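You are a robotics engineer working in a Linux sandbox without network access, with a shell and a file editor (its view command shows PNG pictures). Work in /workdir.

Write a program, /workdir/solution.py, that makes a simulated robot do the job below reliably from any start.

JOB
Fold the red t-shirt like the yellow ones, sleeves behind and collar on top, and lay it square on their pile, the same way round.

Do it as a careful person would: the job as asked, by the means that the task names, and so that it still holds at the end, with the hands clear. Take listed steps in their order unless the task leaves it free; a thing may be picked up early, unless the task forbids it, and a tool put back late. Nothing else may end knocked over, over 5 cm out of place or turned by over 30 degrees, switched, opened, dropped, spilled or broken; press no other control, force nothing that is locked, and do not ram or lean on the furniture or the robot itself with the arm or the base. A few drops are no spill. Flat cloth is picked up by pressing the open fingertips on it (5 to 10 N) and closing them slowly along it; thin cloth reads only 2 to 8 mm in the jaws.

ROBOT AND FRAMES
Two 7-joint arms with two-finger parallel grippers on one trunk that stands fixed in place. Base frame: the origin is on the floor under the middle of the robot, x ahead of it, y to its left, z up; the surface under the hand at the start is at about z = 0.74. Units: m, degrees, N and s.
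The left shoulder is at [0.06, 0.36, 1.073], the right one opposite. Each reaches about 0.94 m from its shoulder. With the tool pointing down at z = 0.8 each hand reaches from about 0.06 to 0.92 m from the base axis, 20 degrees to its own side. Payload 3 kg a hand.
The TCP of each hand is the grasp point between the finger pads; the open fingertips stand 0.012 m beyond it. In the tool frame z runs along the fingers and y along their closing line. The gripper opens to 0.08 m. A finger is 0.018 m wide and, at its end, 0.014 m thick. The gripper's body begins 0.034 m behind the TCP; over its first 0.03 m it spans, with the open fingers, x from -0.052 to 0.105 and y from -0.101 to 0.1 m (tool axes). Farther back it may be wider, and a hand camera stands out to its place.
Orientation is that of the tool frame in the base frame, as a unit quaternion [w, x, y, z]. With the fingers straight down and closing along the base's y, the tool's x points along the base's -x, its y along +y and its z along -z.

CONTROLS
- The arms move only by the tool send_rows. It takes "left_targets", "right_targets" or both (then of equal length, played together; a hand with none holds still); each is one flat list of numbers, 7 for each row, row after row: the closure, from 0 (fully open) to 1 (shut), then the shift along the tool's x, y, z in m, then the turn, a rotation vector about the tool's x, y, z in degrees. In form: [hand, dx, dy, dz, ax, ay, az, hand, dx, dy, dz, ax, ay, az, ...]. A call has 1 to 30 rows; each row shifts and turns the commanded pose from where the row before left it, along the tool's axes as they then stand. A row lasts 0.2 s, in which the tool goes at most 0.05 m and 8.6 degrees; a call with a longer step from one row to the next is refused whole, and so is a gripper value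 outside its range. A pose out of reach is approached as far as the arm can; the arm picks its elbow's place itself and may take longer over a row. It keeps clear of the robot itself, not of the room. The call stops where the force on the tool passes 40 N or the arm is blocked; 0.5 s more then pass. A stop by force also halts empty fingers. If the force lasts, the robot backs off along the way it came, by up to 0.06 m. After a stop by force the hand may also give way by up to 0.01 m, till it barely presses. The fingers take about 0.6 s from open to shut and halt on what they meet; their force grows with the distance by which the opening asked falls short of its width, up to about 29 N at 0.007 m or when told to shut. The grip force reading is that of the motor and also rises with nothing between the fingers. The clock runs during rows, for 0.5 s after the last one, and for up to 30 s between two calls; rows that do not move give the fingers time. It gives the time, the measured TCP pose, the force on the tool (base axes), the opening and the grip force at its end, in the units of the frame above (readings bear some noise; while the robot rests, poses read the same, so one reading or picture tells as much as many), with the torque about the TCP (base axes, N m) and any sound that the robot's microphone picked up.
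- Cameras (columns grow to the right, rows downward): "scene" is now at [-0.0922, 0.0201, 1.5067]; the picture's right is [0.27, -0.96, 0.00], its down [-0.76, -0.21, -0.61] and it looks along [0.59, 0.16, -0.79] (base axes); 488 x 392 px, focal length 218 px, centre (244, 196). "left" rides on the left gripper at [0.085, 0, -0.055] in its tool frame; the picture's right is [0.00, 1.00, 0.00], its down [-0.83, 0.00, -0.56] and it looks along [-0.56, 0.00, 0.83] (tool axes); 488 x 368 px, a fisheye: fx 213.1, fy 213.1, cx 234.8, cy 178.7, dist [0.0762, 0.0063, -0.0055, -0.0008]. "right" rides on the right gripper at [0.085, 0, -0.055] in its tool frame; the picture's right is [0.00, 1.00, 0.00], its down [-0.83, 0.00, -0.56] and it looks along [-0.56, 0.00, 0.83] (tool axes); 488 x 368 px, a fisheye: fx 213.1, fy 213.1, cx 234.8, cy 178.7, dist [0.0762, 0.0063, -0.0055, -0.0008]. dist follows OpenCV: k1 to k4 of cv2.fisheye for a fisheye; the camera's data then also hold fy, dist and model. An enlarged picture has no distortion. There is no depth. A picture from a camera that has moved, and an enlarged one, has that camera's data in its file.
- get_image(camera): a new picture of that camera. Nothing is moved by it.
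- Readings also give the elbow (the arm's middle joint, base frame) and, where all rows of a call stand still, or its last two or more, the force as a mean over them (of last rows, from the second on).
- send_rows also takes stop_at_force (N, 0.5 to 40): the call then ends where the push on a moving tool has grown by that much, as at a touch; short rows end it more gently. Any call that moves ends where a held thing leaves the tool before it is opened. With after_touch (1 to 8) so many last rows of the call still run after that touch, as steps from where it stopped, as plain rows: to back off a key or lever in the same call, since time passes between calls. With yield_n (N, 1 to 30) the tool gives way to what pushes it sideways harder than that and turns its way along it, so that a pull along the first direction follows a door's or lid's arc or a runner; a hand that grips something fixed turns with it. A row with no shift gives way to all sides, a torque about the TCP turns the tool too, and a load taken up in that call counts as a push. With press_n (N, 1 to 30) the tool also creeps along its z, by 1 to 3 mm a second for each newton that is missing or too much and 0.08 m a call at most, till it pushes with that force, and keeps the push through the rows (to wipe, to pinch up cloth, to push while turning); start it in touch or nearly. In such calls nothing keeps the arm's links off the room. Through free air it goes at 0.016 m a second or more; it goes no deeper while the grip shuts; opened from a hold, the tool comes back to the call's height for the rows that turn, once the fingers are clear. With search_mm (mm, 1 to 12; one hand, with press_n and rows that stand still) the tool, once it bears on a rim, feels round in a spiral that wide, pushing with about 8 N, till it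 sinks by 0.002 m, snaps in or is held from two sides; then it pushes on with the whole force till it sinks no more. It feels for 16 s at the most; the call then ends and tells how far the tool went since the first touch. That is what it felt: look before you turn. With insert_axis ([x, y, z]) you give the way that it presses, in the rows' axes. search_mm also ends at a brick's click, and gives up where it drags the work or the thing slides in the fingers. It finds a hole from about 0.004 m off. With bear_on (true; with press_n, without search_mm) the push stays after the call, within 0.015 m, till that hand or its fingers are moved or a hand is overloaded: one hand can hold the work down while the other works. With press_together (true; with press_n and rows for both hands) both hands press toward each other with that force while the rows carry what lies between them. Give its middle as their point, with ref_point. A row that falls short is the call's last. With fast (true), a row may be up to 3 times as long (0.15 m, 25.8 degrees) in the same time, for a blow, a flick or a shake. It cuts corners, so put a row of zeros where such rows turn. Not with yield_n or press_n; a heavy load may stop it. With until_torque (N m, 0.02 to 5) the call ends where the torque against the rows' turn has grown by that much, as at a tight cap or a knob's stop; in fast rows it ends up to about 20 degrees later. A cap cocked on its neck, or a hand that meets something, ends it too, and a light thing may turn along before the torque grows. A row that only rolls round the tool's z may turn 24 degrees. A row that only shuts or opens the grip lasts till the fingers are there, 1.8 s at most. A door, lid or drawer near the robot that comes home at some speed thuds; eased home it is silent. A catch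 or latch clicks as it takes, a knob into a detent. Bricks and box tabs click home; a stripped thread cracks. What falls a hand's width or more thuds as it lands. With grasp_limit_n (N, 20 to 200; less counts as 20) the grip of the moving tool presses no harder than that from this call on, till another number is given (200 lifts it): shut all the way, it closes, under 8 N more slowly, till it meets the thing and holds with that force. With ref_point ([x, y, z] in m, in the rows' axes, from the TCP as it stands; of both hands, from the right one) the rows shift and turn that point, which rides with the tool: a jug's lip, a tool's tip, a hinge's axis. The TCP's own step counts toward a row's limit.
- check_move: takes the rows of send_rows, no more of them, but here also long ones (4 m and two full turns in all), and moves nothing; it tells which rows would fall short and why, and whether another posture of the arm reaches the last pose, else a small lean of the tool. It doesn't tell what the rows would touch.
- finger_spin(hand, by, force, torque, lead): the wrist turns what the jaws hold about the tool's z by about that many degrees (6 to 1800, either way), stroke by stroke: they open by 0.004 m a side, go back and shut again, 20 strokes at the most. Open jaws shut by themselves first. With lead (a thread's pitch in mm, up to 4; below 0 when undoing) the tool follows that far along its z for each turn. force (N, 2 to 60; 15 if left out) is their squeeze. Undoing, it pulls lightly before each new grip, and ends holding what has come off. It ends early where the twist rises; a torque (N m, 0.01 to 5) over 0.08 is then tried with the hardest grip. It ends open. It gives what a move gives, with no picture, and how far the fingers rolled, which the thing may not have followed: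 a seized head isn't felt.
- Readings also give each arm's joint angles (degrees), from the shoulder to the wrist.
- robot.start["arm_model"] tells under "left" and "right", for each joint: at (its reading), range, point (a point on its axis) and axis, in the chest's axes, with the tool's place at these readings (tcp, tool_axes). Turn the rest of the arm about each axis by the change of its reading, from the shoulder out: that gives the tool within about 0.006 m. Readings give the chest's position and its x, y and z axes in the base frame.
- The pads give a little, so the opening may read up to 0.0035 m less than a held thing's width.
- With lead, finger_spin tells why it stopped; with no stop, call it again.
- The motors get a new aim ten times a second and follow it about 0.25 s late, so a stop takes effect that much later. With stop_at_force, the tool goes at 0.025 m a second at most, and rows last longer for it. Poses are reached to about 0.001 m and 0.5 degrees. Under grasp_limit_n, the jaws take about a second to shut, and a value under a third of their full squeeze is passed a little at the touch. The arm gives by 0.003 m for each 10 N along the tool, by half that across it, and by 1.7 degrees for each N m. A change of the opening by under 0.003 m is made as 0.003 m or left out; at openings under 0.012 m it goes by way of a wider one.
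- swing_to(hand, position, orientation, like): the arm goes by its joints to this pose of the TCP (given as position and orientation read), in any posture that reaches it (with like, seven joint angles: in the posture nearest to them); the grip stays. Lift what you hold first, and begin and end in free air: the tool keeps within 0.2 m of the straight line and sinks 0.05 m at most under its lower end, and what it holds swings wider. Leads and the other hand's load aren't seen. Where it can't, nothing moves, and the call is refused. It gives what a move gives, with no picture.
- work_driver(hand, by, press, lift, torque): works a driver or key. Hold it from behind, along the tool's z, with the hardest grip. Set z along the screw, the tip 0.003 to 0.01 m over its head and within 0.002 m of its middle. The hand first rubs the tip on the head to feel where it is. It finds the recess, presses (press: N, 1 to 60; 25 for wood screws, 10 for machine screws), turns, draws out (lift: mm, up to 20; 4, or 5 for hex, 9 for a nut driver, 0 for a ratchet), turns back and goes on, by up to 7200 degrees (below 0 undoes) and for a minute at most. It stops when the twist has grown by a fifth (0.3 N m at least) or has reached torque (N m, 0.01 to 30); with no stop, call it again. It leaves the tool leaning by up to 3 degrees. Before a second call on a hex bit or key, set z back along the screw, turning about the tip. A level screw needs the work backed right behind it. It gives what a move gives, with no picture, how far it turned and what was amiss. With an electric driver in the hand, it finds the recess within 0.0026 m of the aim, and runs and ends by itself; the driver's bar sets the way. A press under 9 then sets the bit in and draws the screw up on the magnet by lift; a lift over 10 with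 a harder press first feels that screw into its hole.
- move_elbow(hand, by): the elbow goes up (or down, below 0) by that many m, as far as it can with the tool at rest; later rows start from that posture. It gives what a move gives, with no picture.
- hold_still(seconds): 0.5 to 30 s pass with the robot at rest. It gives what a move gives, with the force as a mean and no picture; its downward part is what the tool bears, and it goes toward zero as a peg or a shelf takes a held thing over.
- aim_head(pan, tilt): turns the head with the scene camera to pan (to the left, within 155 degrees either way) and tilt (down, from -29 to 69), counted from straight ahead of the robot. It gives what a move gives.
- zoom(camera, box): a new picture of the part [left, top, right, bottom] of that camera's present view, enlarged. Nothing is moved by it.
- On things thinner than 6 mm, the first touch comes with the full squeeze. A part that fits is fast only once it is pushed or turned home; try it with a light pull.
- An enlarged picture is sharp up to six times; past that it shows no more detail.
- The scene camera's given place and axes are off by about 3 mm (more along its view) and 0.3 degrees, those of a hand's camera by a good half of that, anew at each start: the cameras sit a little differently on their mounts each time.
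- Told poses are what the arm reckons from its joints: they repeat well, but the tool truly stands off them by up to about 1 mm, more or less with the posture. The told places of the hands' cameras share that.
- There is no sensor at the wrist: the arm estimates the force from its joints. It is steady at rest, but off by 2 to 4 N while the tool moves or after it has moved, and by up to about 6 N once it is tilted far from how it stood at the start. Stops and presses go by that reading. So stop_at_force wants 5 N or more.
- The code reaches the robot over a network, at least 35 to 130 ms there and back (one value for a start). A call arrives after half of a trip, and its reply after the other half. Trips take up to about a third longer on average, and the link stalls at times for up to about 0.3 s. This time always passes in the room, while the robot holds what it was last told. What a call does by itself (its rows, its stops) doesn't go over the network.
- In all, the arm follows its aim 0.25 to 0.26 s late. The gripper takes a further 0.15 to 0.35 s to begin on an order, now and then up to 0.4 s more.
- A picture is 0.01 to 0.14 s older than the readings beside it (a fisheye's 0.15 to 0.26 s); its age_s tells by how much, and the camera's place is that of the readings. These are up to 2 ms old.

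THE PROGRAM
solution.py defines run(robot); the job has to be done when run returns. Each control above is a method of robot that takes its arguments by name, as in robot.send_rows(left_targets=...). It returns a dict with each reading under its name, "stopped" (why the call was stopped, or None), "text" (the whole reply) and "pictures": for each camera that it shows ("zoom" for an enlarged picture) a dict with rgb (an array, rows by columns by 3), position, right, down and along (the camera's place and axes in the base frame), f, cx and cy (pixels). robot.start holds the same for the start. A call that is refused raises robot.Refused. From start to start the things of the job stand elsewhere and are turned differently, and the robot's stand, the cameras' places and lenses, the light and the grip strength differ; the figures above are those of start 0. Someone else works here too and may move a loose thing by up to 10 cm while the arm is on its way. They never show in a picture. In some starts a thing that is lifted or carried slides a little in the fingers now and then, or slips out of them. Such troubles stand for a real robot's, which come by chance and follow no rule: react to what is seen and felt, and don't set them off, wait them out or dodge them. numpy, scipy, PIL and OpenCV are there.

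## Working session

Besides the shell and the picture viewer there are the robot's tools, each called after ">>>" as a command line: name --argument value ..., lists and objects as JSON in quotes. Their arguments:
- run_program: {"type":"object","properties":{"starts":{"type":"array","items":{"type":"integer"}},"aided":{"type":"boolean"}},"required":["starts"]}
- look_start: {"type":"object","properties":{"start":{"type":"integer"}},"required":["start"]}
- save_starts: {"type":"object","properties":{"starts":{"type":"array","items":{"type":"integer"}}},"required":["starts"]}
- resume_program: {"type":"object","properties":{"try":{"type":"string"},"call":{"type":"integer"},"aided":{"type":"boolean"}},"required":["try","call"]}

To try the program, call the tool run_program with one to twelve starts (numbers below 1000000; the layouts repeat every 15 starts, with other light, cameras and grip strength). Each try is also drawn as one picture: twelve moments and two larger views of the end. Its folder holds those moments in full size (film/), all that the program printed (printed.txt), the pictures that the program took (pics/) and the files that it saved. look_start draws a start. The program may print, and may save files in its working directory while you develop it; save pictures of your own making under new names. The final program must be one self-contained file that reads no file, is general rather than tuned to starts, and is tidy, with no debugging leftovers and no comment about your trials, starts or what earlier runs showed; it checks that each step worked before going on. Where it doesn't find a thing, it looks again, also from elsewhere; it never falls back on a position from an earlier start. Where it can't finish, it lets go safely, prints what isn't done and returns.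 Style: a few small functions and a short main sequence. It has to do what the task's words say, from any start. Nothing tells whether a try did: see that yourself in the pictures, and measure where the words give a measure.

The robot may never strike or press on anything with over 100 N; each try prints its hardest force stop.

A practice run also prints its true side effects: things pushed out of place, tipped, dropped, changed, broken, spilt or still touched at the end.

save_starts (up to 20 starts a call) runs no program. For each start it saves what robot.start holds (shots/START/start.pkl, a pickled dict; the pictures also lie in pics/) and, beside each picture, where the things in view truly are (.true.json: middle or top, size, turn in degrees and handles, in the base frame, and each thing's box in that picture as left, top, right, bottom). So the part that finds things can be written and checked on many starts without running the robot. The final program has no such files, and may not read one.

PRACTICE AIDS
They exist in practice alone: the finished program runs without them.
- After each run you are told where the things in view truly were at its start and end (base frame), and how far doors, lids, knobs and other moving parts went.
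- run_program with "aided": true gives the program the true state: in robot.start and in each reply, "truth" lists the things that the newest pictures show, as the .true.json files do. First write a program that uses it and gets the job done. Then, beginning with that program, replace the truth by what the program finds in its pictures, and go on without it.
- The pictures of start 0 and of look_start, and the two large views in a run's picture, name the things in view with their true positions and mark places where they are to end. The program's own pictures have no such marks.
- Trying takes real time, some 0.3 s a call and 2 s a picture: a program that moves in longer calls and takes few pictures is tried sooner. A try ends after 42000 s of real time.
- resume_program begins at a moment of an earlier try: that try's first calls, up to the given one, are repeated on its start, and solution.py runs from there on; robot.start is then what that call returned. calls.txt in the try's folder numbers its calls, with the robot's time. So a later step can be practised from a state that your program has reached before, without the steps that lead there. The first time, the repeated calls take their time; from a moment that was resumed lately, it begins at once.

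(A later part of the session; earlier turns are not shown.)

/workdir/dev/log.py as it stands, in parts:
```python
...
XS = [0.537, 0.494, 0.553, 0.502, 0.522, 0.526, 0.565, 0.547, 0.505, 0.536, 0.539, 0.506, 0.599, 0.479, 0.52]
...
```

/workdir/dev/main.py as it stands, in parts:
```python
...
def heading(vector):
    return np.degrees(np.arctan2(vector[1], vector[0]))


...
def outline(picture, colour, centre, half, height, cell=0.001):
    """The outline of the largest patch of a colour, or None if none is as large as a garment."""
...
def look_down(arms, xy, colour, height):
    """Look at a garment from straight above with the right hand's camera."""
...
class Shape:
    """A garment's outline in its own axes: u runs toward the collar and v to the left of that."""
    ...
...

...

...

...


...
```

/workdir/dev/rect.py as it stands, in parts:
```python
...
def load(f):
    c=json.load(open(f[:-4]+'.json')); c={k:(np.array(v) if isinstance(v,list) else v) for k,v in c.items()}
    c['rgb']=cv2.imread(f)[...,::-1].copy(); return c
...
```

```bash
        edges = heading((np.roll(points, -12, 0) - np.roll(points, 12, 0)).T)
        yaw = max(range(90), key=lambda angle: np.exp(-(wrap(edges - angle, 90) / 4) ** 2).sum())
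        off = wrap(edges - yaw, 90)
        self.yaw = about + wrap(yaw + off[abs(off) < 8].mean() - about, 90)
        self.points, self.along, self.across = points, unit(self.yaw), unit(self.yaw + 90)
        self.u, self.v = points @ self.along, points @ self.across
        self.length, self.width = np.ptp(self.u), np.ptp(self.v)
        self.middle = self.xy(self.u.min() + self.length / 2, self.v.min() + self.width / 2)

    def xy(self, u, v):
        return u * self.along + v * self.across

    def top(self, v, within=0.004):
        """How far the outline reaches toward the collar at v."""
        return self.u[abs(self.v - v) < within].max(initial=self.u.min())

    def neck(self):
        """The v of the collar's middle, between its two tips."""
        tips = self.v[self.u > self.u.max() - 0.012]
        return (tips.min() + tips.max()) / 2

    def notch(self):
        """How deep the neck's notch is, if the collar is at the end that u points to."""
        v = self.middle @ self.across
        return min(self.top(v - 0.05, 0.02), self.top(v + 0.05, 0.02)) - self.top(v)

    def rim(self, corner, reach, toward):
        """The point of the outline at this distance from a corner, on the given side of it."""
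        ring = self.points[abs(np.linalg.norm(self.points - corner, axis=1) - reach) < 0.002]
        return ring[np.argmax(ring @ toward)]


def by_collar(points):
    """The shape of a garment whose collar shows in its outline."""
    return max((Shape(points, about) for about in (0, 90, 180, -90)), key=Shape.notch)


def edge_shift(picture, shape, xy, height, half, slack=0.025):
    """How far a hand's camera shows the cloth near xy to lie from its outline; None if it doesn't fit."""
    red, seen = plan_view(picture, "red", xy, half, height)
    ignored = cv2.dilate(plan_view(picture, "yellow", xy, half, height)[0].astype(np.uint8), np.ones((7, 7), np.uint8))
    votes = np.where(red, 1, -1) * (seen & (ignored == 0))
    expected = np.full(np.add(red.shape, round(2000 * slack)), -1, np.float32)
    cv2.fillPoly(expected, [np.round((shape.points - xy + half + slack) * 1000).astype(np.int32)], 1)
    fits = cv2.matchTemplate(expected, votes.astype(np.float32), cv2.TM_CCORR) / max(np.count_nonzero(votes), 1)
    ticks = slack - np.arange(len(fits)) / 1000
    shifts = np.dstack(np.meshgrid(ticks, ticks)).reshape(-1, 2)
    best = np.argmax(fits.ravel() - 0.1 / half ** 2 * (shifts ** 2).sum(1))
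    return shifts[best] if fits.flat[best] > 0.8 and abs(shifts[best]).max() < slack - 0.002 else None


def survey_pile(arms):
    """Feel how high the pile is, and see its shape from above."""
    points = look_down(arms, find(arms, "yellow", 0.03).mean(0), "yellow", 0.03)
    above = Pose(points.mean(0), 0.13, 0, easy_lean("right", points.mean(0), 0) / 2, 0.03)
    arms.move({"right": [above]})
    arms.move({"right": [above._replace(height=FINGERTIP)]}, step=0.005, stop_at_force=7)
    height = arms.pose("right").height - FINGERTIP
    if not 0.008 < height < 0.11:
        raise NotDone("the top of the pile was not felt")
    arms.move({"right": [above]})
    return by_collar(look_down(arms, above.xy, "yellow", height)), height


# ---------------------------------------------------------------- handling cloth

def pinch_once(arms, shape, grips, how, view):
    """Hover, correct the aim by the hands' cameras, press on the cloth and gather its edge."""
    ways, shifts = {}, {}
    for hand, grip in grips.items():
        tips = grip.edge - (how.inside + how.gather / 2) * unit(grip.out)
        hover = Pose(tips + FINGERTIP * np.radians(grip.lean), how.thickness + 0.045, grip.yaw, grip.lean, how.gather)
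        ways[hand] = [hover._replace(height=0.1), hover, hover]
    if not arms.move(ways):
        return None
    for hand, grip in grips.items():
        picture = arms.robot.get_image(camera=hand)["pictures"][hand]
        shifts[hand] = edge_shift(picture, shape, grip.edge, how.thickness, view)
        if shifts[hand] is None:
            return None
        hover = ways[hand][-1]
        ways[hand] = [hover._replace(xy=hover.xy + shifts[hand], height=how.thickness + rise) for rise in (0.027, 0.018)]
    if not arms.move(ways):
        return None
    # The hand follows the closing fingers, so that the inner one stays where it is.
    openings = [how.gather] * 4 + [*np.linspace(how.gather, 0.01, int(how.gather / 0.0065) + 1)] + [0] * 4
    for hand, grip in grips.items():
        here = arms.pose(hand)
        ways[hand] = [here._replace(xy=here.xy - (how.gather - max(before, 0.004)) / 2 * unit(grip.out), opening=opening)
                      for before, opening in zip(openings, openings[1:])]
    arms.move(ways, press_n=how.force, **OPT["pinch"])
    return shifts


def pinch(arms, shape, grips, how, view=0.05):
    """Pinch the cloth with each of these hands; an empty one tries again with a wider bite.

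    Gives where each hand then stands on the shape, or None, with the hands open, if the cloth
    wasn't there or wasn't caught.
    """
    holds = {}
    for _ in range(3):
        shifts = pinch_once(arms, shape, {hand: grips[hand] for hand in grips if hand not in holds}, how, view)
        if shifts is None:
            break
        holds.update({hand: arms.pose(hand).xy - shift for hand, shift in shifts.items() if arms.holds(hand)})
        if len(holds) == len(grips):
            return holds
        how = how._replace(inside=how.inside + 0.003, gather=how.gather + 0.007)
    let_go(arms, {hand: grip.out for hand, grip in grips.items()}, sweep=0)
    return None


def slide(arms, xy, height, yaw, shift, turn, force):
    """Press the right hand's open fingertips on the cloth, and shift and turn it under them."""
    start = Pose(xy, height + 0.027, yaw, UPRIGHT, OPEN)
    if arms.move({"right": [start._replace(height=height + 0.09), start]}):
        end = start._replace(xy=xy + shift, yaw=yaw + turn)
        arms.move({"right": [start] * 6 + [end]}, step=0.012, press_n=force)
    here = arms.pose("right")
    arms.move({"right": [here._replace(height=here.height + 0.09)]})


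# ---------------------------------------------------------------- folding

def loose_edges(shirt, side, line):
    """Grips on the sleeve and the hem's corner, as far as they stick out past a fold line."""
    out = side * (shirt.v - line)
    upper = shirt.u > shirt.u.min() + 0.45 * shirt.length
    far, near = ("left", "right")[::side]
    grips = {}
    for hand, part, end, reach in ((far, upper, 1, 0.037), (near, ~upper, -1, 0.016)):
        loose = part & (out > 0.015)
        if loose.any():
            corner = shirt.points[loose][np.argmax((out + 0.2 * end * shirt.u)[loose])]
            first, edge, last = (shirt.rim(corner, r, -end * shirt.along) for r in (0.01, reach, 0.055))
            slant = np.clip(wrap(heading(last - first) - shirt.yaw, 180), -35, 35)
            landing = edge - 2 * (edge @ shirt.across - line) * shirt.across
            lean = easy_lean(hand, landing, shirt.yaw + slant)
            grips[hand] = Grip(edge, shirt.yaw + side * 90 + slant, shirt.yaw + slant, lean)
    return grips


def fold_flap(arms, shirt, side, line, grips):
    """Carry one side of the shirt over the fold line."""
    holds = pinch(arms, shirt, grips, FLAT_PINCH)
    if holds is None:
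        return
    ways, strokes = {}, {}
    for hand, grip in grips.items():
        start, slant = arms.pose(hand), grip.yaw - shirt.yaw
        slack = 0.016 if SIDE[hand] == side else 0.007
        radius = max(side * (holds[hand] @ shirt.across - line) - slack, 0.005)
        ways[hand] = [Pose(start.xy + side * radius * (np.cos(t) - 1) * shirt.across,
                           0.017 + 0.019 * t / np.pi + 0.75 * radius * np.sin(t),
                           shirt.yaw + slant * np.cos(t), turned(grip.lean, slant * (np.cos(t) - 1)), 0)
                      for t in np.linspace(0, np.pi, 13)[1:]]
        strokes[hand] = shirt.yaw - side * 90 - slant
    if not arms.move(ways):  # what one hand has lost is folded in afterwards
        done = arms.progress(ways)
        arms.move({hand: way[done:] for hand, way in ways.items()})
    let_go(arms, strokes)


def fold_sides(arms, width):
    """Fold the sides and sleeves onto the back till nothing sticks out; gives the strip's shape."""
    park(arms)
    shirt = by_collar(find(arms, "red", 0.003))
    if abs(wrap(shirt.yaw)) > 50:
        raise NotDone("the red t-shirt's collar doesn't point away from the robot")
    for _ in range(7):
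        for side in (1, -1):
            line = shirt.neck() + side * width / 2
            grips = loose_edges(shirt, side, line)
            if grips:
                break
        else:
            return shirt
        fold_flap(arms, shirt, side, line, grips)
        park(arms)
        shirt = Shape(find(arms, "red", 0.003), shirt.yaw)
    raise NotDone("the sides are not folded in")


def spare_reach(hand, xy, direction):
    """How far a hand can go on from xy in this direction; below 0 if xy is out of its reach."""
    arm = xy - SHOULDER[hand]
    return np.sqrt(REACH[1] ** 2 - (arm @ unit(direction + 90)) ** 2) - arm @ unit(direction)


def shoulder_grips(strip):
    upper = strip.v[strip.u > strip.u.max() - 0.06]
    grips = {}
    for hand, side in SIDE.items():
        v = (upper.min() + upper.max()) / 2 + side * max(np.ptp(upper) / 2 - SH["inset"], 0.062)
        lean = SH["dip"] * strip.along + SH["lean"] * side * strip.across
        grips[hand] = Grip(strip.xy(strip.top(v), v), strip.yaw, strip.yaw - side * 90, lean)
    return grips


def fold_over(arms, strip):
    """Carry the shoulders over onto the hem; False, with the strip laid out again, if that fails."""
    grips = shoulder_grips(strip)
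    hem = strip.u < strip.u.min() + 0.04
    hem_middle = strip.xy(strip.u.min(), (strip.v[hem].min() + strip.v[hem].max()) / 2)
    spare = min(spare_reach(hand, grip.edge, strip.yaw) for hand, grip in grips.items())
    if spare < -0.03:
        slide(arms, hem_middle + 0.03 * strip.along, 0.003, strip.yaw, (spare + 0.015) * strip.along, 0, 8)
        return False
    holds = pinch(arms, strip, grips, SHOULDER_PINCH)
    if holds is None:
        return False
    # The strip is first drawn away from the robot, so that the hands end in easy reach.
    draw = np.clip(min(0.38 - hem_middle[0], spare + 0.035), 0, 0.12) * strip.along
    sideways = (hem_middle - (grips["left"].edge + grips["right"].edge) / 2) @ strip.across * strip.across
    ways = {}
    for hand, side in SIDE.items():
        start, spread = arms.pose(hand), SH["lean"] * side * strip.across
        radius = (holds[hand] @ strip.along - strip.u.min() - SH["short"]) / 2
        ways[hand] = [start._replace(height=0.028)]
        ways[hand] += [Pose(start.xy + draw + radius * (np.cos(t) - 1) * strip.along + sideways * t / np.pi,
                            0.028 + (SH["end"] - 0.026) * t / np.pi + 0.72 * radius * np.sin(t), start.yaw, spread, 0)
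                       for t in np.linspace(0, np.pi, 19)]
    if arms.move(ways, step=0.035) and all(map(arms.holds, SIDE)):
        let_go(arms, dict.fromkeys(SIDE, strip.yaw + 180), sweep=0.05)
        return True
    done = arms.progress(ways)
    arms.move({hand: way[done:0:-1] + [way[1]] for hand, way in ways.items()}, step=0.035)
    let_go(arms, dict.fromkeys(SIDE, strip.yaw), sweep=0.02)
    return False


def fold_in_half(arms, strip, pile):
    """Fold the strip so that its collar lies on top; gives the bundle's shape."""
    for _ in range(5):
        folded = fold_over(arms, strip)
        park(arms)
        points = find(arms, "red", 0.008 if folded else 0.003)
        strip = Shape(points, strip.yaw)
        if strip.length < 1.5 * pile.length:
            break
    if not folded or abs(strip.length - pile.length) > 0.05 or abs(strip.width - pile.width) > 0.05:
        raise NotDone("the shirt is not folded to the pile's size")
    return Shape(hull(points), strip.yaw + 180)


# ---------------------------------------------------------------- stacking

def edge_grip(hand, bundle, direction, out, yaw, landing=None):
    """The grip by which a bundle trails straight when it is drawn in this direction."""
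    rays = bundle.points - bundle.middle
    edge = bundle.points[np.argmin(abs(wrap(heading(rays.T) - direction)))]
    lean = UPRIGHT if landing is None else easy_lean(hand, landing, yaw)
    return Grip(edge, out, yaw, lean + 5 * unit(out))


def tow(arms, hand, bundle, grip, track, heights, opening=0.03):
    """Pinch the bundle's edge and draw it along a track of middles and turns; False if it was lost."""
    holds = pinch(arms, bundle, {hand: grip}, BUNDLE_PINCH, view=0.12)
    if holds is None:
        return False
    start, lever = arms.pose(hand), holds[hand] - bundle.middle
    shift = start.xy - holds[hand]
    way = [Pose(middle + turned(lever, turn) + shift * (1 - share), start.height + height, start.yaw + turn, turned(start.lean, turn), 0)
           for (middle, turn), height, share in zip(track, heights, np.linspace(0, 1, len(track)))]
    arrived = arms.move({hand: way}, step=0.025) and arms.holds(hand)
    let_go(arms, {hand: grip.out + track[-1][1]}, opening, 0.045 if arrived else 0)
    return arrived


def approach(pile):
    """The direction in which the bundle is drawn onto the pile: from its left, but not along the table's edge."""
    return max(angle for angle in pile.yaw - 90 - np.arange(30) if (pile.middle - 0.33 * unit(angle))[0] > 0.37 or angle < pile.yaw - 108)


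def turn_round(arms, bundle, pile):
    """Bring the bundle beside the pile, the same way round."""
    turn = wrap(pile.yaw - bundle.yaw + 90) - 90
    if OPT["turn"] == "press" or abs(turn) < 60:
        goal = pile.middle - 0.33 * unit(approach(pile))
        slide(arms, bundle.middle, 0.008, wrap(bundle.yaw - 90) + 90 - 40 * (abs(turn) > 60), goal - bundle.middle, turn, OPT["spin"])
        return
    turn %= 360
    direction = wrap(bundle.yaw + 180 - np.degrees(np.arctan2(bundle.width, bundle.length)))
    pivot = bundle.middle - 0.05 * unit(direction) + OPT["turn"] * unit(direction + 90)
    track = [(pivot + turned(bundle.middle - pivot, t), t) for t in np.linspace(0, turn, 26)]
    tow(arms, "left", bundle, edge_grip("left", bundle, direction, direction, direction - 90), track, np.r_[np.full(24, 0.012), 0.008, 0.004])


def draw_onto_pile(arms, bundle, pile, height):
    """Draw the bundle by its right edge up onto the pile; False if it was lost on the way."""
    last, turn = approach(pile), wrap(pile.yaw - bundle.yaw)
    first, goal = last - turn, pile.middle + 0.012 * unit(last)
    # The bundle trails like a cart whose axle lies behind its middle.
    a, b = bundle.middle - 0.07 * unit(first), goal - 0.2 * unit(last)
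    span, t = np.linalg.norm(b - a), np.linspace(0, 1, 15)[:, None]
    axle = ((1 - t) ** 2 * ((1 + 2 * t) * a + t * span * unit(first)) + t ** 2 * ((3 - 2 * t) * b - (1 - t) * span * unit(last)))
    axle = np.vstack([axle, np.linspace(b, goal - 0.07 * unit(last), 8)[1:]])
    headings = np.r_[first, heading(np.gradient(axle, axis=0)[1:].T)]
    track = [(xy + 0.07 * unit(angle), wrap(angle - first)) for xy, angle in zip(axle, headings)]
    to_go = [np.linalg.norm(goal - middle) for middle, _ in track]
    heights = np.interp(to_go, [0, 0.03, 0.11, 0.22, 0.32], [height + 0.004, height + 0.012, height + 0.042, height + 0.042, 0.012])
    grip = edge_grip("right", bundle, first, bundle.yaw - 90, wrap(bundle.yaw), goal - 0.05 * unit(last))
    return tow(arms, "right", bundle, grip, track, heights)


def put_on_pile(arms, bundle, pile, height):
    """Turn the bundle round and draw it onto the pile; gives the pile's shape as last seen."""
    for _ in range(6):
        if abs(wrap(pile.yaw - bundle.yaw)) > 15:
            turn_round(arms, bundle, pile)
        else:
            pile = by_collar(look_down(arms, pile.middle, "yellow", height))
            if draw_onto_pile(arms, bundle, pile, height):
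                return pile
        park(arms)
        bundle = Shape(hull(find(arms, "red", 0.008)), pile.yaw)
    raise NotDone("the folded shirt is not on the pile")


def square_up(arms, pile, height):
    """Nudge the bundle till its edges lie on the pile's."""
    for attempt in range(3):
        bundle = Shape(hull(look_down(arms, pile.middle, "red", height + 0.008)), pile.yaw)
        shift, turn = pile.middle - bundle.middle, pile.yaw - bundle.yaw
        if attempt and np.linalg.norm(shift) < 0.008 and abs(turn) < 3 or attempt == 2:
            break
        slide(arms, bundle.middle, height + 0.008, wrap(bundle.yaw), shift, turn, OPT["nudge"])
    if np.linalg.norm(shift) > 0.02 or abs(turn) > 8:
        raise NotDone("the folded shirt doesn't lie square on the pile")


def run(robot):
    arms = Arms(robot)
    try:
        pile, height = survey_pile(arms)
        strip = fold_sides(arms, pile.width)
        bundle = fold_in_half(arms, strip, pile)
        pile = put_on_pile(arms, bundle, pile, height)
        square_up(arms, pile, height)
    except (NotDone, robot.Refused) as reason:
        print("Not done:", reason)
        let_go(arms, dict.fromkeys(SIDE, 0), sweep=0)
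    park(arms)
E
cat > dev/log.py <<'E'


# ---- development hooks
import time as _time
np.set_printoptions(precision=4, suppress=True, linewidth=170)
_log = open('log.txt', 'a'); _T0 = _time.time()
def say(*a): print(*a, file=_log, flush=True)
def _state(arms, hands=SIDE):
    r = arms.readings
    return ' | '.join(f"{h[0].upper()} {np.round(r[h+'_position'], 3)} w={1000*r[h+'_width']:.1f} g={r[h+'_grip_force']:.0f} Fz={r[h+'_force'][2]} q={[int(v) for v in r[h+'_joint angles']]}" for h in hands)
def _shape(s): return f"mid={s.middle} yaw={s.yaw:.1f} L={s.length:.3f} W={s.width:.3f}"
def _wrap(name, after):
    f = globals()[name]
    def g(*a, **k):
        r = f(*a, **k); after(r, *a, **k); return r
    globals()[name] = g
_play = Arms.play
def _logged(self, paths, options):
    ok = _play(self, paths, options)
    say(f"  [{self.readings['time']} {_time.time()-_T0:.0f}s n={len(next(iter(paths.values())))-1} {'press' if 'press_n' in options else ''}]", _state(self, paths), '' if ok else f"FAILED {str(self.readings['stopped'])[:90]} aim={[np.round(position(p[-1]), 3) for p in paths.values()]}")
    return ok
Arms.play = _logged
_wrap('edge_shift', lambda r, *a, **k: say('shift', r))
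_wrap('pinch_once', lambda r, arms, shape, grips, how, view: (say('pinch', tuple(round(v, 3) for v in how), {h: (round(1000*arms.readings[h+'_width'], 1), round(arms.readings[h+'_grip_force']), np.round(g.lean).tolist()) for h, g in grips.items()}, '' if r else 'ABORTED'), [arms.robot.zoom(camera=h, box=[135, 130, 335, 290]) for h in grips if r and how.thickness > 0.004]))
_wrap('survey_pile', lambda r, arms: say('pile', _shape(r[0]), 'notch', round(r[0].notch(), 3), 'height', round(r[1], 4)))
_wrap('fold_sides', lambda s, *a: say('strip', _shape(s), 'widths', np.array([np.ptp(s.v[abs(s.u - s.u.min() - d) < 0.004]) for d in (0.02, 0.1, 0.2, 0.3, 0.39)]), 'neck off', round(s.neck() - s.middle @ s.across, 3)))
_wrap('fold_flap', lambda r, arms, shirt, side, line, grips: say('flap', side, list(grips)))
_wrap('fold_over', lambda r, *a: say('fold_over', r))
_wrap('fold_in_half', lambda s, *a: say('bundle', _shape(s)))
_wrap('draw_onto_pile', lambda r, arms, b, p, h: say('drawn', r, 'from', _shape(b), 'to', _shape(p), 'dir', round(approach(p))))
_wrap('slide', lambda r, arms, xy, h, yaw, shift, turn, force: say('slid', xy, 'by', shift, round(turn, 1), 'force', force))
_wrap('look_down', lambda r, arms, xy, colour, h: colour == 'red' and say('on pile', _shape(Shape(hull(r), 0))))
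XS = [0.537, 0.494, 0.553, 0.502, 0.522, 0.526, 0.565, 0.547, 0.505, 0.536, 0.539, 0.506, 0.599, 0.479, 0.52]
_run = run
def run(robot):
    if 'truth' in robot.start:
        t = robot.start['truth']; n = XS.index([x for x in t if 'red' in x['name']][0]['centre'][0])
        y = max([x for x in t if 'yellow' in x['name']], key=lambda x: x['centre'][2]); say('layout', n, 'true pile', y['centre'], y['yaw'] + 90)
        vary(n)
    _run(robot)
E
cat > dev/v5.py <<'E'
def vary(n):
    global SHOULDER_PINCH
    i = [0, 1, 2, 3, 4, 6, 7, 8, 9, 10, 12, 13, 5, 11, 14].index(n)
    p, sh = [((0.004, 0.030), dict(inset=0.02, dip=5, lean=8)), ((0.006, 0.038), dict(inset=0.02, dip=5, lean=8)),
             ((0.008, 0.032), dict(inset=0.03, dip=3, lean=13)), ((0.012, 0.033), dict(inset=0.012, dip=2, lean=6))][i % 4]
    SHOULDER_PINCH = Pinch(*p, 0.005, 7); SH.update(sh, end=[0.044, 0.034, 0.039][i // 4 % 3])
    OPT.update(turn=['press', 0.07, 'press', 0.04][(i + i // 4) % 4], spin=[9, 14][i // 2 % 2], nudge=[5, 8][i % 2], pinch=[{}, {'grasp_limit_n': 25}][(i // 2 + i // 4) % 2])
    say('variant', SHOULDER_PINCH, SH, OPT)
E
cat > dev/fake.py <<'E'
"""Kinematic stand-in: checks row limits and the program's flow on drawn outlines."""
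import sys,pickle,json,os,copy,numpy as np,cv2
from scipy.spatial.transform import Rotation as Rot
def u2(d): return np.array([np.cos(np.radians(d)),np.sin(np.radians(d))])
HALF=[(0,.1665),(.26,.1665),(.247,.203),(.337,.256),(.432,.068),(.447,.053),(.43,0)]
FOLD=[(0,.09),(.425,.09),(.432,.068),(.447,.053),(.43,0)]
def both(l,r): return np.array(l+[(u,-v) for u,v in r[::-1]])
B=[(-.113,.09),(.092,.09),(.098,.068),(.113,.053),(.098,0)]; B=both(B,B)
def yaw_of(R): x=R.apply([0,1,0]); return np.degrees(np.arctan2(x[1],x[0]))
class Fake:
    class Refused(Exception): pass
    def __init__(s,i,aided=True):
        s.start=pickle.load(open(f'/workdir/shots/{i}/start.pkl','rb'))
        s.T=json.load(open(f'/workdir/shots/{i}/pics/000_scene.true.json'))['things']; s.start['truth']=s.T
        c=np.array(s.T[0]['own_corners']); s.o=(c[0]+c[1])[:2]/2; d=np.array(s.T[0]['neck'][:2])-s.o; s.yaw=np.degrees(np.arctan2(d[1],d[0]))
        s.r={k:v for k,v in s.start.items() if k not in('pictures','arm_model')}; s.stage=0; s.t=0; s.calls=0; s.Y=max(s.T[1:3],key=lambda t:t['centre'][2])
        s.P={h:np.array(s.r[h+'_position']) for h in('left','right')}
        s.R={h:Rot.from_quat(np.roll(s.r[h+'_orientation'],-1)) for h in s.P}; s.c={h:0 for h in s.P}; s.trace=[]; s.span={h:[9,0] for h in s.P}
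        s.start['pictures']={n:s.render(s.cam(n)) for n in ('scene','left','right')}
    def polys(s):
        M=np.array([u2(s.yaw),u2(s.yaw+90)]); Y=s.Y; MY=np.array([u2(Y['yaw']+90),u2(Y['yaw']+180)])
        out=[(B@MY+Y['centre'][:2],0.782,(190,152,62))]
        if s.stage<3: p=[both(HALF,HALF),both(FOLD,HALF),both(FOLD,FOLD)][s.stage]@M+s.o; z=0.743
        else: p=B@M+s.o; z=0.79 if np.linalg.norm(s.o-Y['centre'][:2])<0.1 else 0.748
        return out+[(p,z,(160,62,52))]
    def cam(s,n):
        c={k:v for k,v in s.start['pictures'][n].items()}
        if n!='scene':
            R=s.R[n]; c.update(position=s.P[n]+R.apply([0.085,0,-0.055]),right=R.apply([0,1,0]),down=R.apply([-0.827,0,-0.562]),along=R.apply([-0.562,0,0.827]))
        return c
    def render(s,c):
        h,w=c['rgb'].shape[:2]; X,Y=np.meshgrid(np.arange(w),np.arange(h)); x=(X-c['cx'])/c['f']; y=(Y-c['cy'])/c['f']; z=np.ones_like(x)
        if 'dist' in c:
            td=np.hypot(x,y)+1e-9; th=td.copy(); k=c['dist']
            for _ in range(8): th=np.minimum(td/(1+k[0]*th**2+k[1]*th**4+k[2]*th**6+k[3]*th**8),1.5)
            x,y,z=x/td*np.sin(th),y/td*np.sin(th),np.cos(th)
        D=x[...,None]*c['right']+y[...,None]*c['down']+z[...,None]*c['along']; im=np.empty((h,w,3),np.uint8); im[:]=(170,126,78)
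        for p,zz,col in s.polys():
            t=(zz-c['position'][2])/np.minimum(D[...,2],-1e-3); W=c['position'][:2]+t[...,None]*D[...,:2]
            g=np.zeros((2000,2000),np.uint8); cv2.fillPoly(g,[np.round((p+1)*1000).astype(np.int32)],1)
            m=cv2.remap(g,((W[...,0]+1)*1000).astype(np.float32),((W[...,1]+1)*1000).astype(np.float32),cv2.INTER_NEAREST)>0
            im[m]=col
        c['rgb']=im; return c
    def reply(s,**k):
        s.calls+=1
        for h in s.P:
            s.r[h+'_position']=list(s.P[h]); s.r[h+'_orientation']=list(np.roll(s.R[h].as_quat(),1)); s.r[h+'_width']=max(0.08*(1-s.c[h]),0.003); s.r[h+'_grip_force']=25.0*(s.c[h]>0.99)
        s.r['time']=round(s.t,1); return {**s.r,'stopped':None,'pictures':{},'truth':s.T,**k}
    def get_image(s,camera): return s.reply(pictures={camera:s.render(s.cam(camera))})
    def zoom(s,camera,box):
        c=s.cam(camera); c.pop('dist',None); k=0.9*min(488/(box[2]-box[0]),392/(box[3]-box[1])); assert k>0
        c.update(f=c['f']*k,cx=(c['cx']-(box[0]+box[2])/2)*k+244,cy=(c['cy']-(box[1]+box[3])/2)*k+196,rgb=np.zeros((392,488,3)))
        return s.reply(pictures={'zoom':s.render(c)})
    def hold_still(s,seconds): s.t+=seconds; return s.reply()
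    def aim_head(s,pan,tilt): return s.reply()
    def swing_to(s,hand,position,orientation,like): s.P[hand]=np.array(position); s.R[hand]=Rot.from_quat(np.roll(orientation,-1)); return s.reply()
    def send_rows(s,left_targets=None,right_targets=None,fast=False,**kw):
        rows={h:np.reshape(t,(-1,7)) for h,t in(('left',left_targets),('right',right_targets)) if t is not None}
        n={len(r) for r in rows.values()}; assert len(n)==1; n=n.pop(); assert 1<=n<=30; opened=False
        for i in range(n):
            for h,r in rows.items():
                c,d,a=r[i,0],r[i,1:4],r[i,4:]; k=3 if fast else 1
                assert 0<=c<=1,c; assert np.linalg.norm(d)<=0.05*k,(h,i,d); assert np.linalg.norm(a)<=8.6*k,(h,i,a)
                p,y=s.P[h][:2],yaw_of(s.R[h]); s.P[h]=s.P[h]+s.R[h].apply(d); s.R[h]=s.R[h]*Rot.from_rotvec(a,degrees=True)
                if ('press_n' in kw and c==0) or (s.stage>=3 and 'press_n' not in kw and c>0.99):
                    t=(yaw_of(s.R[h])-y+180)%360-180; s.o=s.P[h][:2]+(s.o-p)@np.array([u2(t),u2(t+90)]); s.yaw+=t
                if s.c[h]>0.99 and c<0.99:
                    opened=True; s.at=np.mean([s.P[x][:2] for x in rows],0)
                s.c[h]=c
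                w=np.linalg.norm((s.P[h]+s.R[h].apply([0,0,-0.21]))[:2]-[0.06,0.36 if h=='left' else -0.36]); s.span[h]=[min(s.span[h][0],w),max(s.span[h][1],w)]
                if 'stop_at_force' in kw and s.P[h][2]<0.795: return s.reply(stopped='touch')
            s.t+=0.2; s.trace.append((s.t,{h:(s.P[h].copy(),s.R[h]) for h in s.P}))
        if opened and s.stage==2: s.o=s.at+0.085*u2(s.yaw); s.yaw+=180
        s.stage+=opened; s.t+=0.6; return s.reply()
if __name__=='__main__':
    os.chdir('/tmp'); src=open('/workdir/solution.py').read(); verbose='-v' in sys.argv
    for a in sys.argv[1:]:
        if a=='-v': continue
        open('log.txt','w').close(); g={}; exec(src,g); r=Fake(int(a)); g['run'](r)
        print('==',a,'time',round(r.t),'calls',r.calls,'stage',r.stage,'wrist spans',np.round(list(r.span.values()),2).tolist(),'end off',np.round(r.o-r.Y['centre'][:2],3),round((r.yaw-r.Y['yaw']-90+180)%360-180,1))
        if verbose: print(''.join(l for l in open('log.txt') if l[0] not in ' ['))
E
cat dev/main.py dev/log.py dev/v5.py > solution.py; python3 dev/fake.py -v 0 1; python3 dev/fake.py 2 3 4 5 6 7 8 9 10 11 12 13 14
```

```text
== 0 time 122 calls 85 stage 4 wrist spans [[0.29, 0.66], [0.39, 0.76]] end off [-0.  0.] 0.1
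layout 0 true pile [0.556, -0.37, 0.771] -15.0
variant Pinch(inside=0.004, gather=0.03, thickness=0.005, force=7) {'inset': 0.02, 'dip': 5, 'lean': 8, 'end': 0.044, 'short': 0.03} {'pinch': {}, 'spin': 9, 'turn': 'press', 'nudge': 5}
pile mid=[ 0.5555 -0.37  ] yaw=-15.0 L=0.228 W=0.183 notch 0.013 height 0.0393
shift [0. 0.]
shift [0. 0.]
pinch (0.006, 0.033, 0.003, 7) {'left': (3.0, 25, [0.0, 0.0]), 'right': (3.0, 25, [0.0, 0.0])} 
flap 1 ['left', 'right']
shift [0. 0.]
shift [0. 0.]
pinch (0.006, 0.033, 0.003, 7) {'right': (3.0, 25, [0.0, -0.0]), 'left': (3.0, 25, [13.0, 2.0])} 
flap -1 ['right', 'left']
strip mid=[0.5292 0.088 ] yaw=7.2 L=0.448 W=0.181 widths [0.1801 0.1799 0.1806 0.18   0.1802] neck off -0.001
slid [0.3365 0.0636] by [-0.025  -0.0031] 0 force 8
fold_over False
shift [0.    0.001]
shift [-0.001 -0.002]
pinch (0.004, 0.03, 0.005, 7) {'left': (3.0, 25, [4.0, 9.0]), 'right': (3.0, 25, [6.0, -7.0])} 
fold_over True
bundle mid=[0.4171 0.0736] yaw=187.1 L=0.227 W=0.181
slid [0.4171 0.0736] by [ 0.2238 -0.1249] -202.1 force 9
slid [ 0.6585 -0.045 ] by [-0.0176 -0.0063] -15.0 force 9
shift [-0.004  0.002]
pinch (-0.006, 0.05, 0.008, 9) {'right': (3.0, 25, [-1.0, -5.0])} 
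drawn True from mid=[ 0.6409 -0.0511] yaw=-14.8 L=0.227 W=0.182 to mid=[ 0.5555 -0.37  ] yaw=-14.9 L=0.228 W=0.183 dir -105
on pile mid=[ 0.5564 -0.3841] yaw=-15.1 L=0.229 W=0.183
slid [ 0.5564 -0.3841] by [-0.0009  0.0141] 0.1 force 5
on pile mid=[ 0.5555 -0.369 ] yaw=-15.0 L=0.229 W=0.183

== 1 time 119 calls 78 stage 5 wrist spans [[0.27, 0.75], [0.35, 0.71]] end off [0. 0.] 0.4
layout 1 true pile [0.403, -0.41, 0.771] 16.0
variant Pinch(inside=0.006, gather=0.038, thickness=0.005, force=7) {'inset': 0.02, 'dip': 5, 'lean': 8, 'end': 0.044, 'short': 0.03} {'pinch': {}, 'spin': 9, 'turn': 0.07, 'nudge': 8}
pile mid=[ 0.4025 -0.4103] yaw=16.1 L=0.229 W=0.183 notch 0.013 height 0.0393
shift [0.002 0.001]
shift [0. 0.]
pinch (0.006, 0.033, 0.003, 7) {'left': (3.0, 25, [0.0, 0.0]), 'right': (3.0, 25, [0.0, -0.0])} 
flap 1 ['left', 'right']
shift [0. 0.]
shift [0. 0.]
pinch (0.006, 0.033, 0.003, 7) {'right': (3.0, 25, [0.0, -0.0]), 'left': (3.0, 25, [18.0, -3.0])} 
flap -1 ['right', 'left']
strip mid=[0.4859 0.0263] yaw=-8.3 L=0.448 W=0.182 widths [0.1817 0.1813 0.1815 0.181  0.1807] neck off 0.0
shift [0.    0.002]
shift [-0.001 -0.002]
pinch (0.006, 0.038, 0.005, 7) {'left': (3.0, 25, [6.0, 7.0]), 'right': (3.0, 25, [4.0, -9.0])} 
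fold_over True
bundle mid=[0.4655 0.0294] yaw=171.7 L=0.227 W=0.181
shift [-0.001  0.001]
pinch (-0.006, 0.05, 0.008, 9) {'left': (3.0, 25, [3.0, -4.0])} 
shift [0.    0.001]
pinch (-0.006, 0.05, 0.008, 9) {'right': (3.0, 25, [19.0, 0.0])} 
drawn True from mid=[0.4621 0.1977] yaw=16.0 L=0.226 W=0.181 to mid=[ 0.4027 -0.4102] yaw=16.0 L=0.229 W=0.183 dir -85
on pile mid=[ 0.4034 -0.4229] yaw=15.8 L=0.229 W=0.183
slid [ 0.4034 -0.4229] by [-0.0007  0.0127] 0.3 force 8
on pile mid=[ 0.4029 -0.4099] yaw=16.1 L=0.229 W=0.183

== 2 time 111 calls 78 stage 4 wrist spans [[0.4, 0.74], [0.3, 0.7]] end off [0. 0.] 0.1
== 3 time 112 calls 77 stage 5 wrist spans [[0.24, 0.67], [0.37, 0.74]] end off [0. 0.] 0.1
== 4 time 121 calls 78 stage 5 wrist spans [[0.28, 0.76], [0.38, 0.69]] end off [0.    0.001] 0.1
== 5 time 113 calls 77 stage 5 wrist spans [[0.29, 0.74], [0.36, 0.75]] end off [-0.     0.001] 0.1
== 6 time 112 calls 78 stage 4 wrist spans [[0.34, 0.69], [0.35, 0.76]] end off [0. 0.] 0.2
== 7 time 122 calls 83 stage 5 wrist spans [[0.32, 0.7], [0.33, 0.76]] end off [-0.  0.] -0.1
== 8 time 103 calls 72 stage 4 wrist spans [[0.37, 0.7], [0.36, 0.74]] end off [-0.  0.] 0.1
== 9 time 102 calls 72 stage 4 wrist spans [[0.43, 0.76], [0.29, 0.7]] end off [-0.  0.] 0.1
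== 10 time 111 calls 77 stage 5 wrist spans [[0.33, 0.74], [0.33, 0.72]] end off [-0.  0.] -0.1
== 11 time 106 calls 73 stage 4 wrist spans [[0.35, 0.75], [0.38, 0.71]] end off [0.001 0.   ] 0.0
== 12 time 112 calls 78 stage 4 wrist spans [[0.31, 0.69], [0.38, 0.74]] end off [0.    0.001] 0.0
== 13 time 119 calls 78 stage 5 wrist spans [[0.3, 0.74], [0.29, 0.66]] end off [0. 0.] 0.1
== 14 time 113 calls 77 stage 5 wrist spans [[0.34, 0.73], [0.39, 0.74]] end off [ 0. -0.] -0.1
```

```bash
cd /workdir; python3 - <<'E'
s=open('dev/main.py').read()
s=s.replace("if spare < -0.03:","if spare < -0.042:").replace("(spare + 0.015) * strip.along","(spare + 0.02) * strip.along")
s=s.replace("min(0.38 - hem_middle[0], spare + 0.035), 0, 0.12)","min(0.4 - hem_middle[0], spare + 0.095), 0, 0.15)")
s=s.replace("0.72 * radius * np.sin(t), start.yaw, spread, 0)","0.72 * radius * np.sin(t), start.yaw,\n                            spread - 14 * max(np.cos(t), 0) * strip.along, 0)")
open('dev/main.py','w').write(s)
s=open('dev/fake.py').read()
s=s.replace("s.span[h]=[min(s.span[h][0],w),max(s.span[h][1],w)]","s.span[h]=[min(s.span[h][0],w),max(s.span[h][1],w)]\n                if (w<0.36 or w>0.775) and s.t>6: k=(s.stage,h[0],'shut' if c>.99 else 'open',w>.5); s.bad[k]=(max if w>.5 else min)(s.bad.get(k,w),round(w,2))")
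s=s.replace("s.trace=[];","s.trace=[]; s.bad={};").replace("'wrist spans',np.round(list(r.span.values()),2).tolist()","' '.join(f'{k[0]}{k[1]}-{k[2]}:{v:.2f}' for k,v in r.bad.items())")
open('dev/fake.py','w').write(s)
E
cat dev/main.py dev/log.py dev/v5.py > solution.py; python3 dev/fake.py 0 1 2 3 4 5 6 7 8 9 10 11 12 13 14; python3 - <<'E'
import json
for i in range(15):
    T=json.load(open(f'/workdir/shots/{i}/pics/000_scene.true.json'))['things']; y=max(T[1:3],key=lambda t:t['centre'][2]); print(i,y['centre'][:2],y['yaw']+90,end='; ')
E
```

```text
== 0 time 112 calls 79 stage 4 2r-open:0.79 2l-open:0.33 3l-open:0.35 end off [-0.  0.] -0.0
== 1 time 119 calls 78 stage 5 3l-open:0.32 4l-open:0.33 5r-open:0.35 end off [0. 0.] 0.3
== 2 time 103 calls 72 stage 4 2r-open:0.35 3r-open:0.36 end off [-0.  0.] 0.0
== 3 time 112 calls 77 stage 5 3l-shut:0.33 3l-open:0.29 4l-open:0.32 end off [-0.  0.] 0.1
== 4 time 121 calls 78 stage 5 3l-open:0.34 4l-open:0.34 end off [-0.     0.001] 0.1
== 5 time 113 calls 77 stage 5 3l-open:0.32 4l-open:0.35 end off [-0.  0.] -0.0
== 6 time 112 calls 78 stage 4 4r-open:0.35 end off [0.    0.001] 0.2
== 7 time 114 calls 77 stage 5 2r-open:0.78 3l-shut:0.36 3l-open:0.33 4l-open:0.35 end off [-0.  0.] 0.2
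== 8 time 103 calls 72 stage 4  end off [0. 0.] -0.0
== 9 time 102 calls 72 stage 4 2r-open:0.34 3r-open:0.35 end off [-0.  0.] -0.1
== 10 time 111 calls 77 stage 5 5r-open:0.33 end off [-0.  0.] -0.2
== 11 time 106 calls 73 stage 4  end off [ 0. -0.] 0.0
== 12 time 112 calls 78 stage 4 2l-open:0.36 end off [0.    0.001] -0.0
== 13 time 119 calls 78 stage 5 2r-open:0.34 3r-open:0.35 3l-open:0.35 end off [0. 0.] 0.1
== 14 time 113 calls 77 stage 5  end off [0. 0.] -0.1
0 [0.556, -0.37] -15.0; 1 [0.403, -0.41] 16.0; 2 [0.497, -0.513] 5.0; 3 [0.521, -0.341] 10.0; 4 [0.432, -0.544] 7.0; 5 [0.569, -0.475] 10.0; 6 [0.403, -0.434] 12.0; 7 [0.44, -0.491] 24.0; 8 [0.409, -0.464] 25.0; 9 [0.455, -0.49] 24.0; 10 [0.395, -0.374] -18.0; 11 [0.439, -0.442] -31.0; 12 [0.431, -0.438] 11.0; 13 [0.462, -0.485] 12.0; 14 [0.565, -0.439] -21.0; 
```

```bash
cd /workdir; cat dev/rect.py | head -20; cat > dev/chk.py <<'E'
import json,cv2,numpy as np,glob,pickle
exec(open('/workdir/dev/main.py').read())
np.set_printoptions(precision=3,suppress=True)
def load(f):
    c=json.load(open(f[:-4]+'.json')); c={k:(np.array(v) if isinstance(v,list) else v) for k,v in c.items()}
    c['rgb']=cv2.imread(f)[...,::-1].copy(); return c
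E
python3 - <<'E'
exec(open('/workdir/dev/chk.py').read())
print({k:v for k,v in load('runs/007_start12/pics/070_zoom.png').items() if k!='rgb'})
p=load('runs/007_start12/pics/070_zoom.png'); s=by_collar(outline(p,'yellow',np.array([.43,-.44]),.18,.042)); print(s.middle,s.yaw,s.length,s.width,s.notch(),[round(Shape(s.points,a).notch(),3) for a in (0,90,180,-90)])
for n in [0,1,2,3,4,5,6,7,8,10,12,14]:
    z=sorted(glob.glob(f'runs/007_start{n}/pics/*_zoom.png')); p=load(z[0])
    T=json.load(open(f'shots/{n}/pics/000_scene.true.json'))['things'][0]
    s=by_collar(outline(p,'red',np.array(T['centre'][:2]),.36,.003))
    c=np.array(T['own_corners'])[:,:2]; o=(c[0]+c[1])/2; ty=heading(np.array(T['neck'][:2])-o)
    hem=s.v[s.u<s.u.min()+0.1]
    out=[]
    for side in (1,-1):
        for h,g in loose_edges(s,side,s.neck()+side*.09).items(): out.append(f"{h[0]} u={g.edge@s.along-s.u.min():.3f} v={g.edge@s.across-s.neck():.3f} sl={g.yaw-s.yaw:.0f}")
    print(n,round(s.yaw-ty,1),round(s.notch(),3),'neck-hem',round(s.neck()-(hem.min()+hem.max())/2,4),out)
E
```

```text
import json,sys,cv2,numpy as np
sys.path.insert(0,'dev')
from lib import *
def load(f):
    c=json.load(open(f[:-4]+'.json')); c={k:(np.array(v) if isinstance(v,list) else v) for k,v in c.items()}
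    c['rgb']=cv2.imread(f)[...,::-1].copy(); return c
def rect(c,o,yaw,ur,vr,z,res=0.001):
    u=np.arange(ur[1],ur[0],-res); v=np.arange(vr[1],vr[0],-res)
    P=np.array([o[0],o[1],z])+u[:,None,None]*unit(yaw)+v[None,:,None]*unit(yaw+90)
    px=project(c,P).astype(np.float32)
    im=cv2.remap(c['rgb'],px[...,0],px[...,1],cv2.INTER_CUBIC)
    return im
def grid(im,ur,vr,res=0.001,step=0.05):
    im=im.copy()
    for u in np.arange(np.ceil(ur[0]/step)*step,ur[1],step):
        r=int(round((ur[1]-u)/res)); im[r:r+1,::3]=255; cv2.putText(im,f'{u:.2f}',(0,r-2),0,0.4,(255,255,255),1)
    for v in np.arange(np.ceil(vr[0]/step)*step,vr[1],step):
        r=int(round((vr[1]-v)/res)); im[::3,r:r+1]=255; cv2.putText(im,f'{v:.2f}',(r+1,10),0,0.4,(255,255,255),1)
    return im
{'position': array([ 0.378, -0.438,  1.104]), 'right': array([0.001, 1.   , 0.001]), 'down': array([ 0.988, -0.001,  0.156]), 'along': array([ 0.156,  0.001, -0.988]), 'f': 435.0, 'cx': 243.3, 'cy': 203.2, 'age_s': 0.181}
[ 0.428 -0.434] 11.237498420244123 0.2131198044155298 0.17636057834482033 0.009664971878488637 [np.float64(0.01), np.float64(-0.001), np.float64(-0.002), np.float64(-0.001)]
0 -0.1 0.014 neck-hem -0.0016 ['l u=0.304 v=0.240 sl=32', 'r u=0.022 v=0.166 sl=1', 'r u=0.305 v=-0.237 sl=-32', 'l u=0.020 v=-0.163 sl=1']
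1 -0.1 0.014 neck-hem 0.0018 ['l u=0.305 v=0.237 sl=33', 'r u=0.019 v=0.163 sl=1', 'r u=0.306 v=-0.241 sl=-32', 'l u=0.020 v=-0.166 sl=1']
2 -0.1 0.014 neck-hem -0.0009 ['l u=0.303 v=0.237 sl=32', 'r u=0.021 v=0.165 sl=0', 'r u=0.301 v=-0.236 sl=-31', 'l u=0.018 v=-0.163 sl=0']
3 0.2 0.014 neck-hem -0.0011 ['l u=0.304 v=0.238 sl=32', 'r u=0.022 v=0.166 sl=0', 'r u=0.302 v=-0.237 sl=-34', 'l u=0.019 v=-0.164 sl=0']
4 0.3 0.015 neck-hem -0.0004 ['l u=0.306 v=0.239 sl=31', 'r u=0.020 v=0.165 sl=-1', 'r u=0.306 v=-0.240 sl=-32', 'l u=0.020 v=-0.165 sl=0']
5 -0.3 0.013 neck-hem -0.0006 ['l u=0.300 v=0.236 sl=32', 'r u=0.020 v=0.164 sl=0', 'r u=0.302 v=-0.236 sl=-33', 'l u=0.019 v=-0.163 sl=-1']
6 0.1 0.015 neck-hem -0.001 ['l u=0.300 v=0.237 sl=33', 'r u=0.020 v=0.164 sl=0', 'r u=0.302 v=-0.235 sl=-32', 'l u=0.019 v=-0.162 sl=1']
7 0.3 0.014 neck-hem 0.0007 ['l u=0.305 v=0.237 sl=32', 'r u=0.021 v=0.165 sl=-1', 'r u=0.306 v=-0.239 sl=-31', 'l u=0.023 v=-0.166 sl=1']
8 0.1 0.014 neck-hem -0.0009 ['l u=0.307 v=0.241 sl=31', 'r u=0.021 v=0.166 sl=1', 'r u=0.306 v=-0.238 sl=-32', 'l u=0.019 v=-0.165 sl=-0']
10 0.1 0.013 neck-hem 0.0005 ['l u=0.306 v=0.240 sl=32', 'r u=0.018 v=0.166 sl=-0', 'r u=0.308 v=-0.241 sl=-31', 'l u=0.019 v=-0.167 sl=1']
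12 0.1 0.014 neck-hem -0.0008 ['l u=0.299 v=0.236 sl=32', 'r u=0.019 v=0.165 sl=-1', 'r u=0.301 v=-0.236 sl=-33', 'l u=0.021 v=-0.162 sl=-1']
14 -0.1 0.015 neck-hem 0.0007 ['l u=0.306 v=0.237 sl=31', 'r u=0.019 v=0.164 sl=1', 'r u=0.308 v=-0.240 sl=-32', 'l u=0.023 v=-0.165 sl=-1']
```

```bash
cd /workdir; python3 - <<'E'
s=open('dev/main.py').read()
s=s.replace('by_collar(look_down(arms, above.xy, "yellow", height)), height','see_pile(arms, above.xy, height), height').replace('pile = by_collar(look_down(arms, pile.middle, "yellow", height))','pile = see_pile(arms, pile.middle, height)')
s=s.replace('def survey_pile(arms):','''def see_pile(arms, xy, height):
    """The pile's shape; its rounded edges are widest a little below its top."""
    return by_collar(look_down(arms, xy, "yellow", height - 0.01))


def survey_pile(arms):''')
open('dev/main.py','w').write(s)
s=open('dev/log.py').read()
s=s.replace("n = XS.index([x for x in t if 'red' in x['name']][0]['centre'][0])","n = int(np.argmin(np.abs(np.array(XS) - [x for x in t if 'red' in x['name']][0]['centre'][0])))")
open('dev/log.py','w').write(s)
E
cat dev/main.py dev/log.py dev/v5.py > solution.py; python3 dev/fake.py 0 1 7
```

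```text
== 0 time 103 calls 73 stage 4 2r-open:0.79 2l-open:0.33 3l-open:0.35 end off [0. 0.] -0.0
== 1 time 119 calls 78 stage 5 3l-open:0.32 4l-open:0.33 5r-open:0.35 end off [-0. -0.] 0.3
== 7 time 114 calls 77 stage 5 2r-open:0.78 3l-shut:0.36 3l-open:0.33 4l-open:0.35 end off [0.    0.001] 0.1
```

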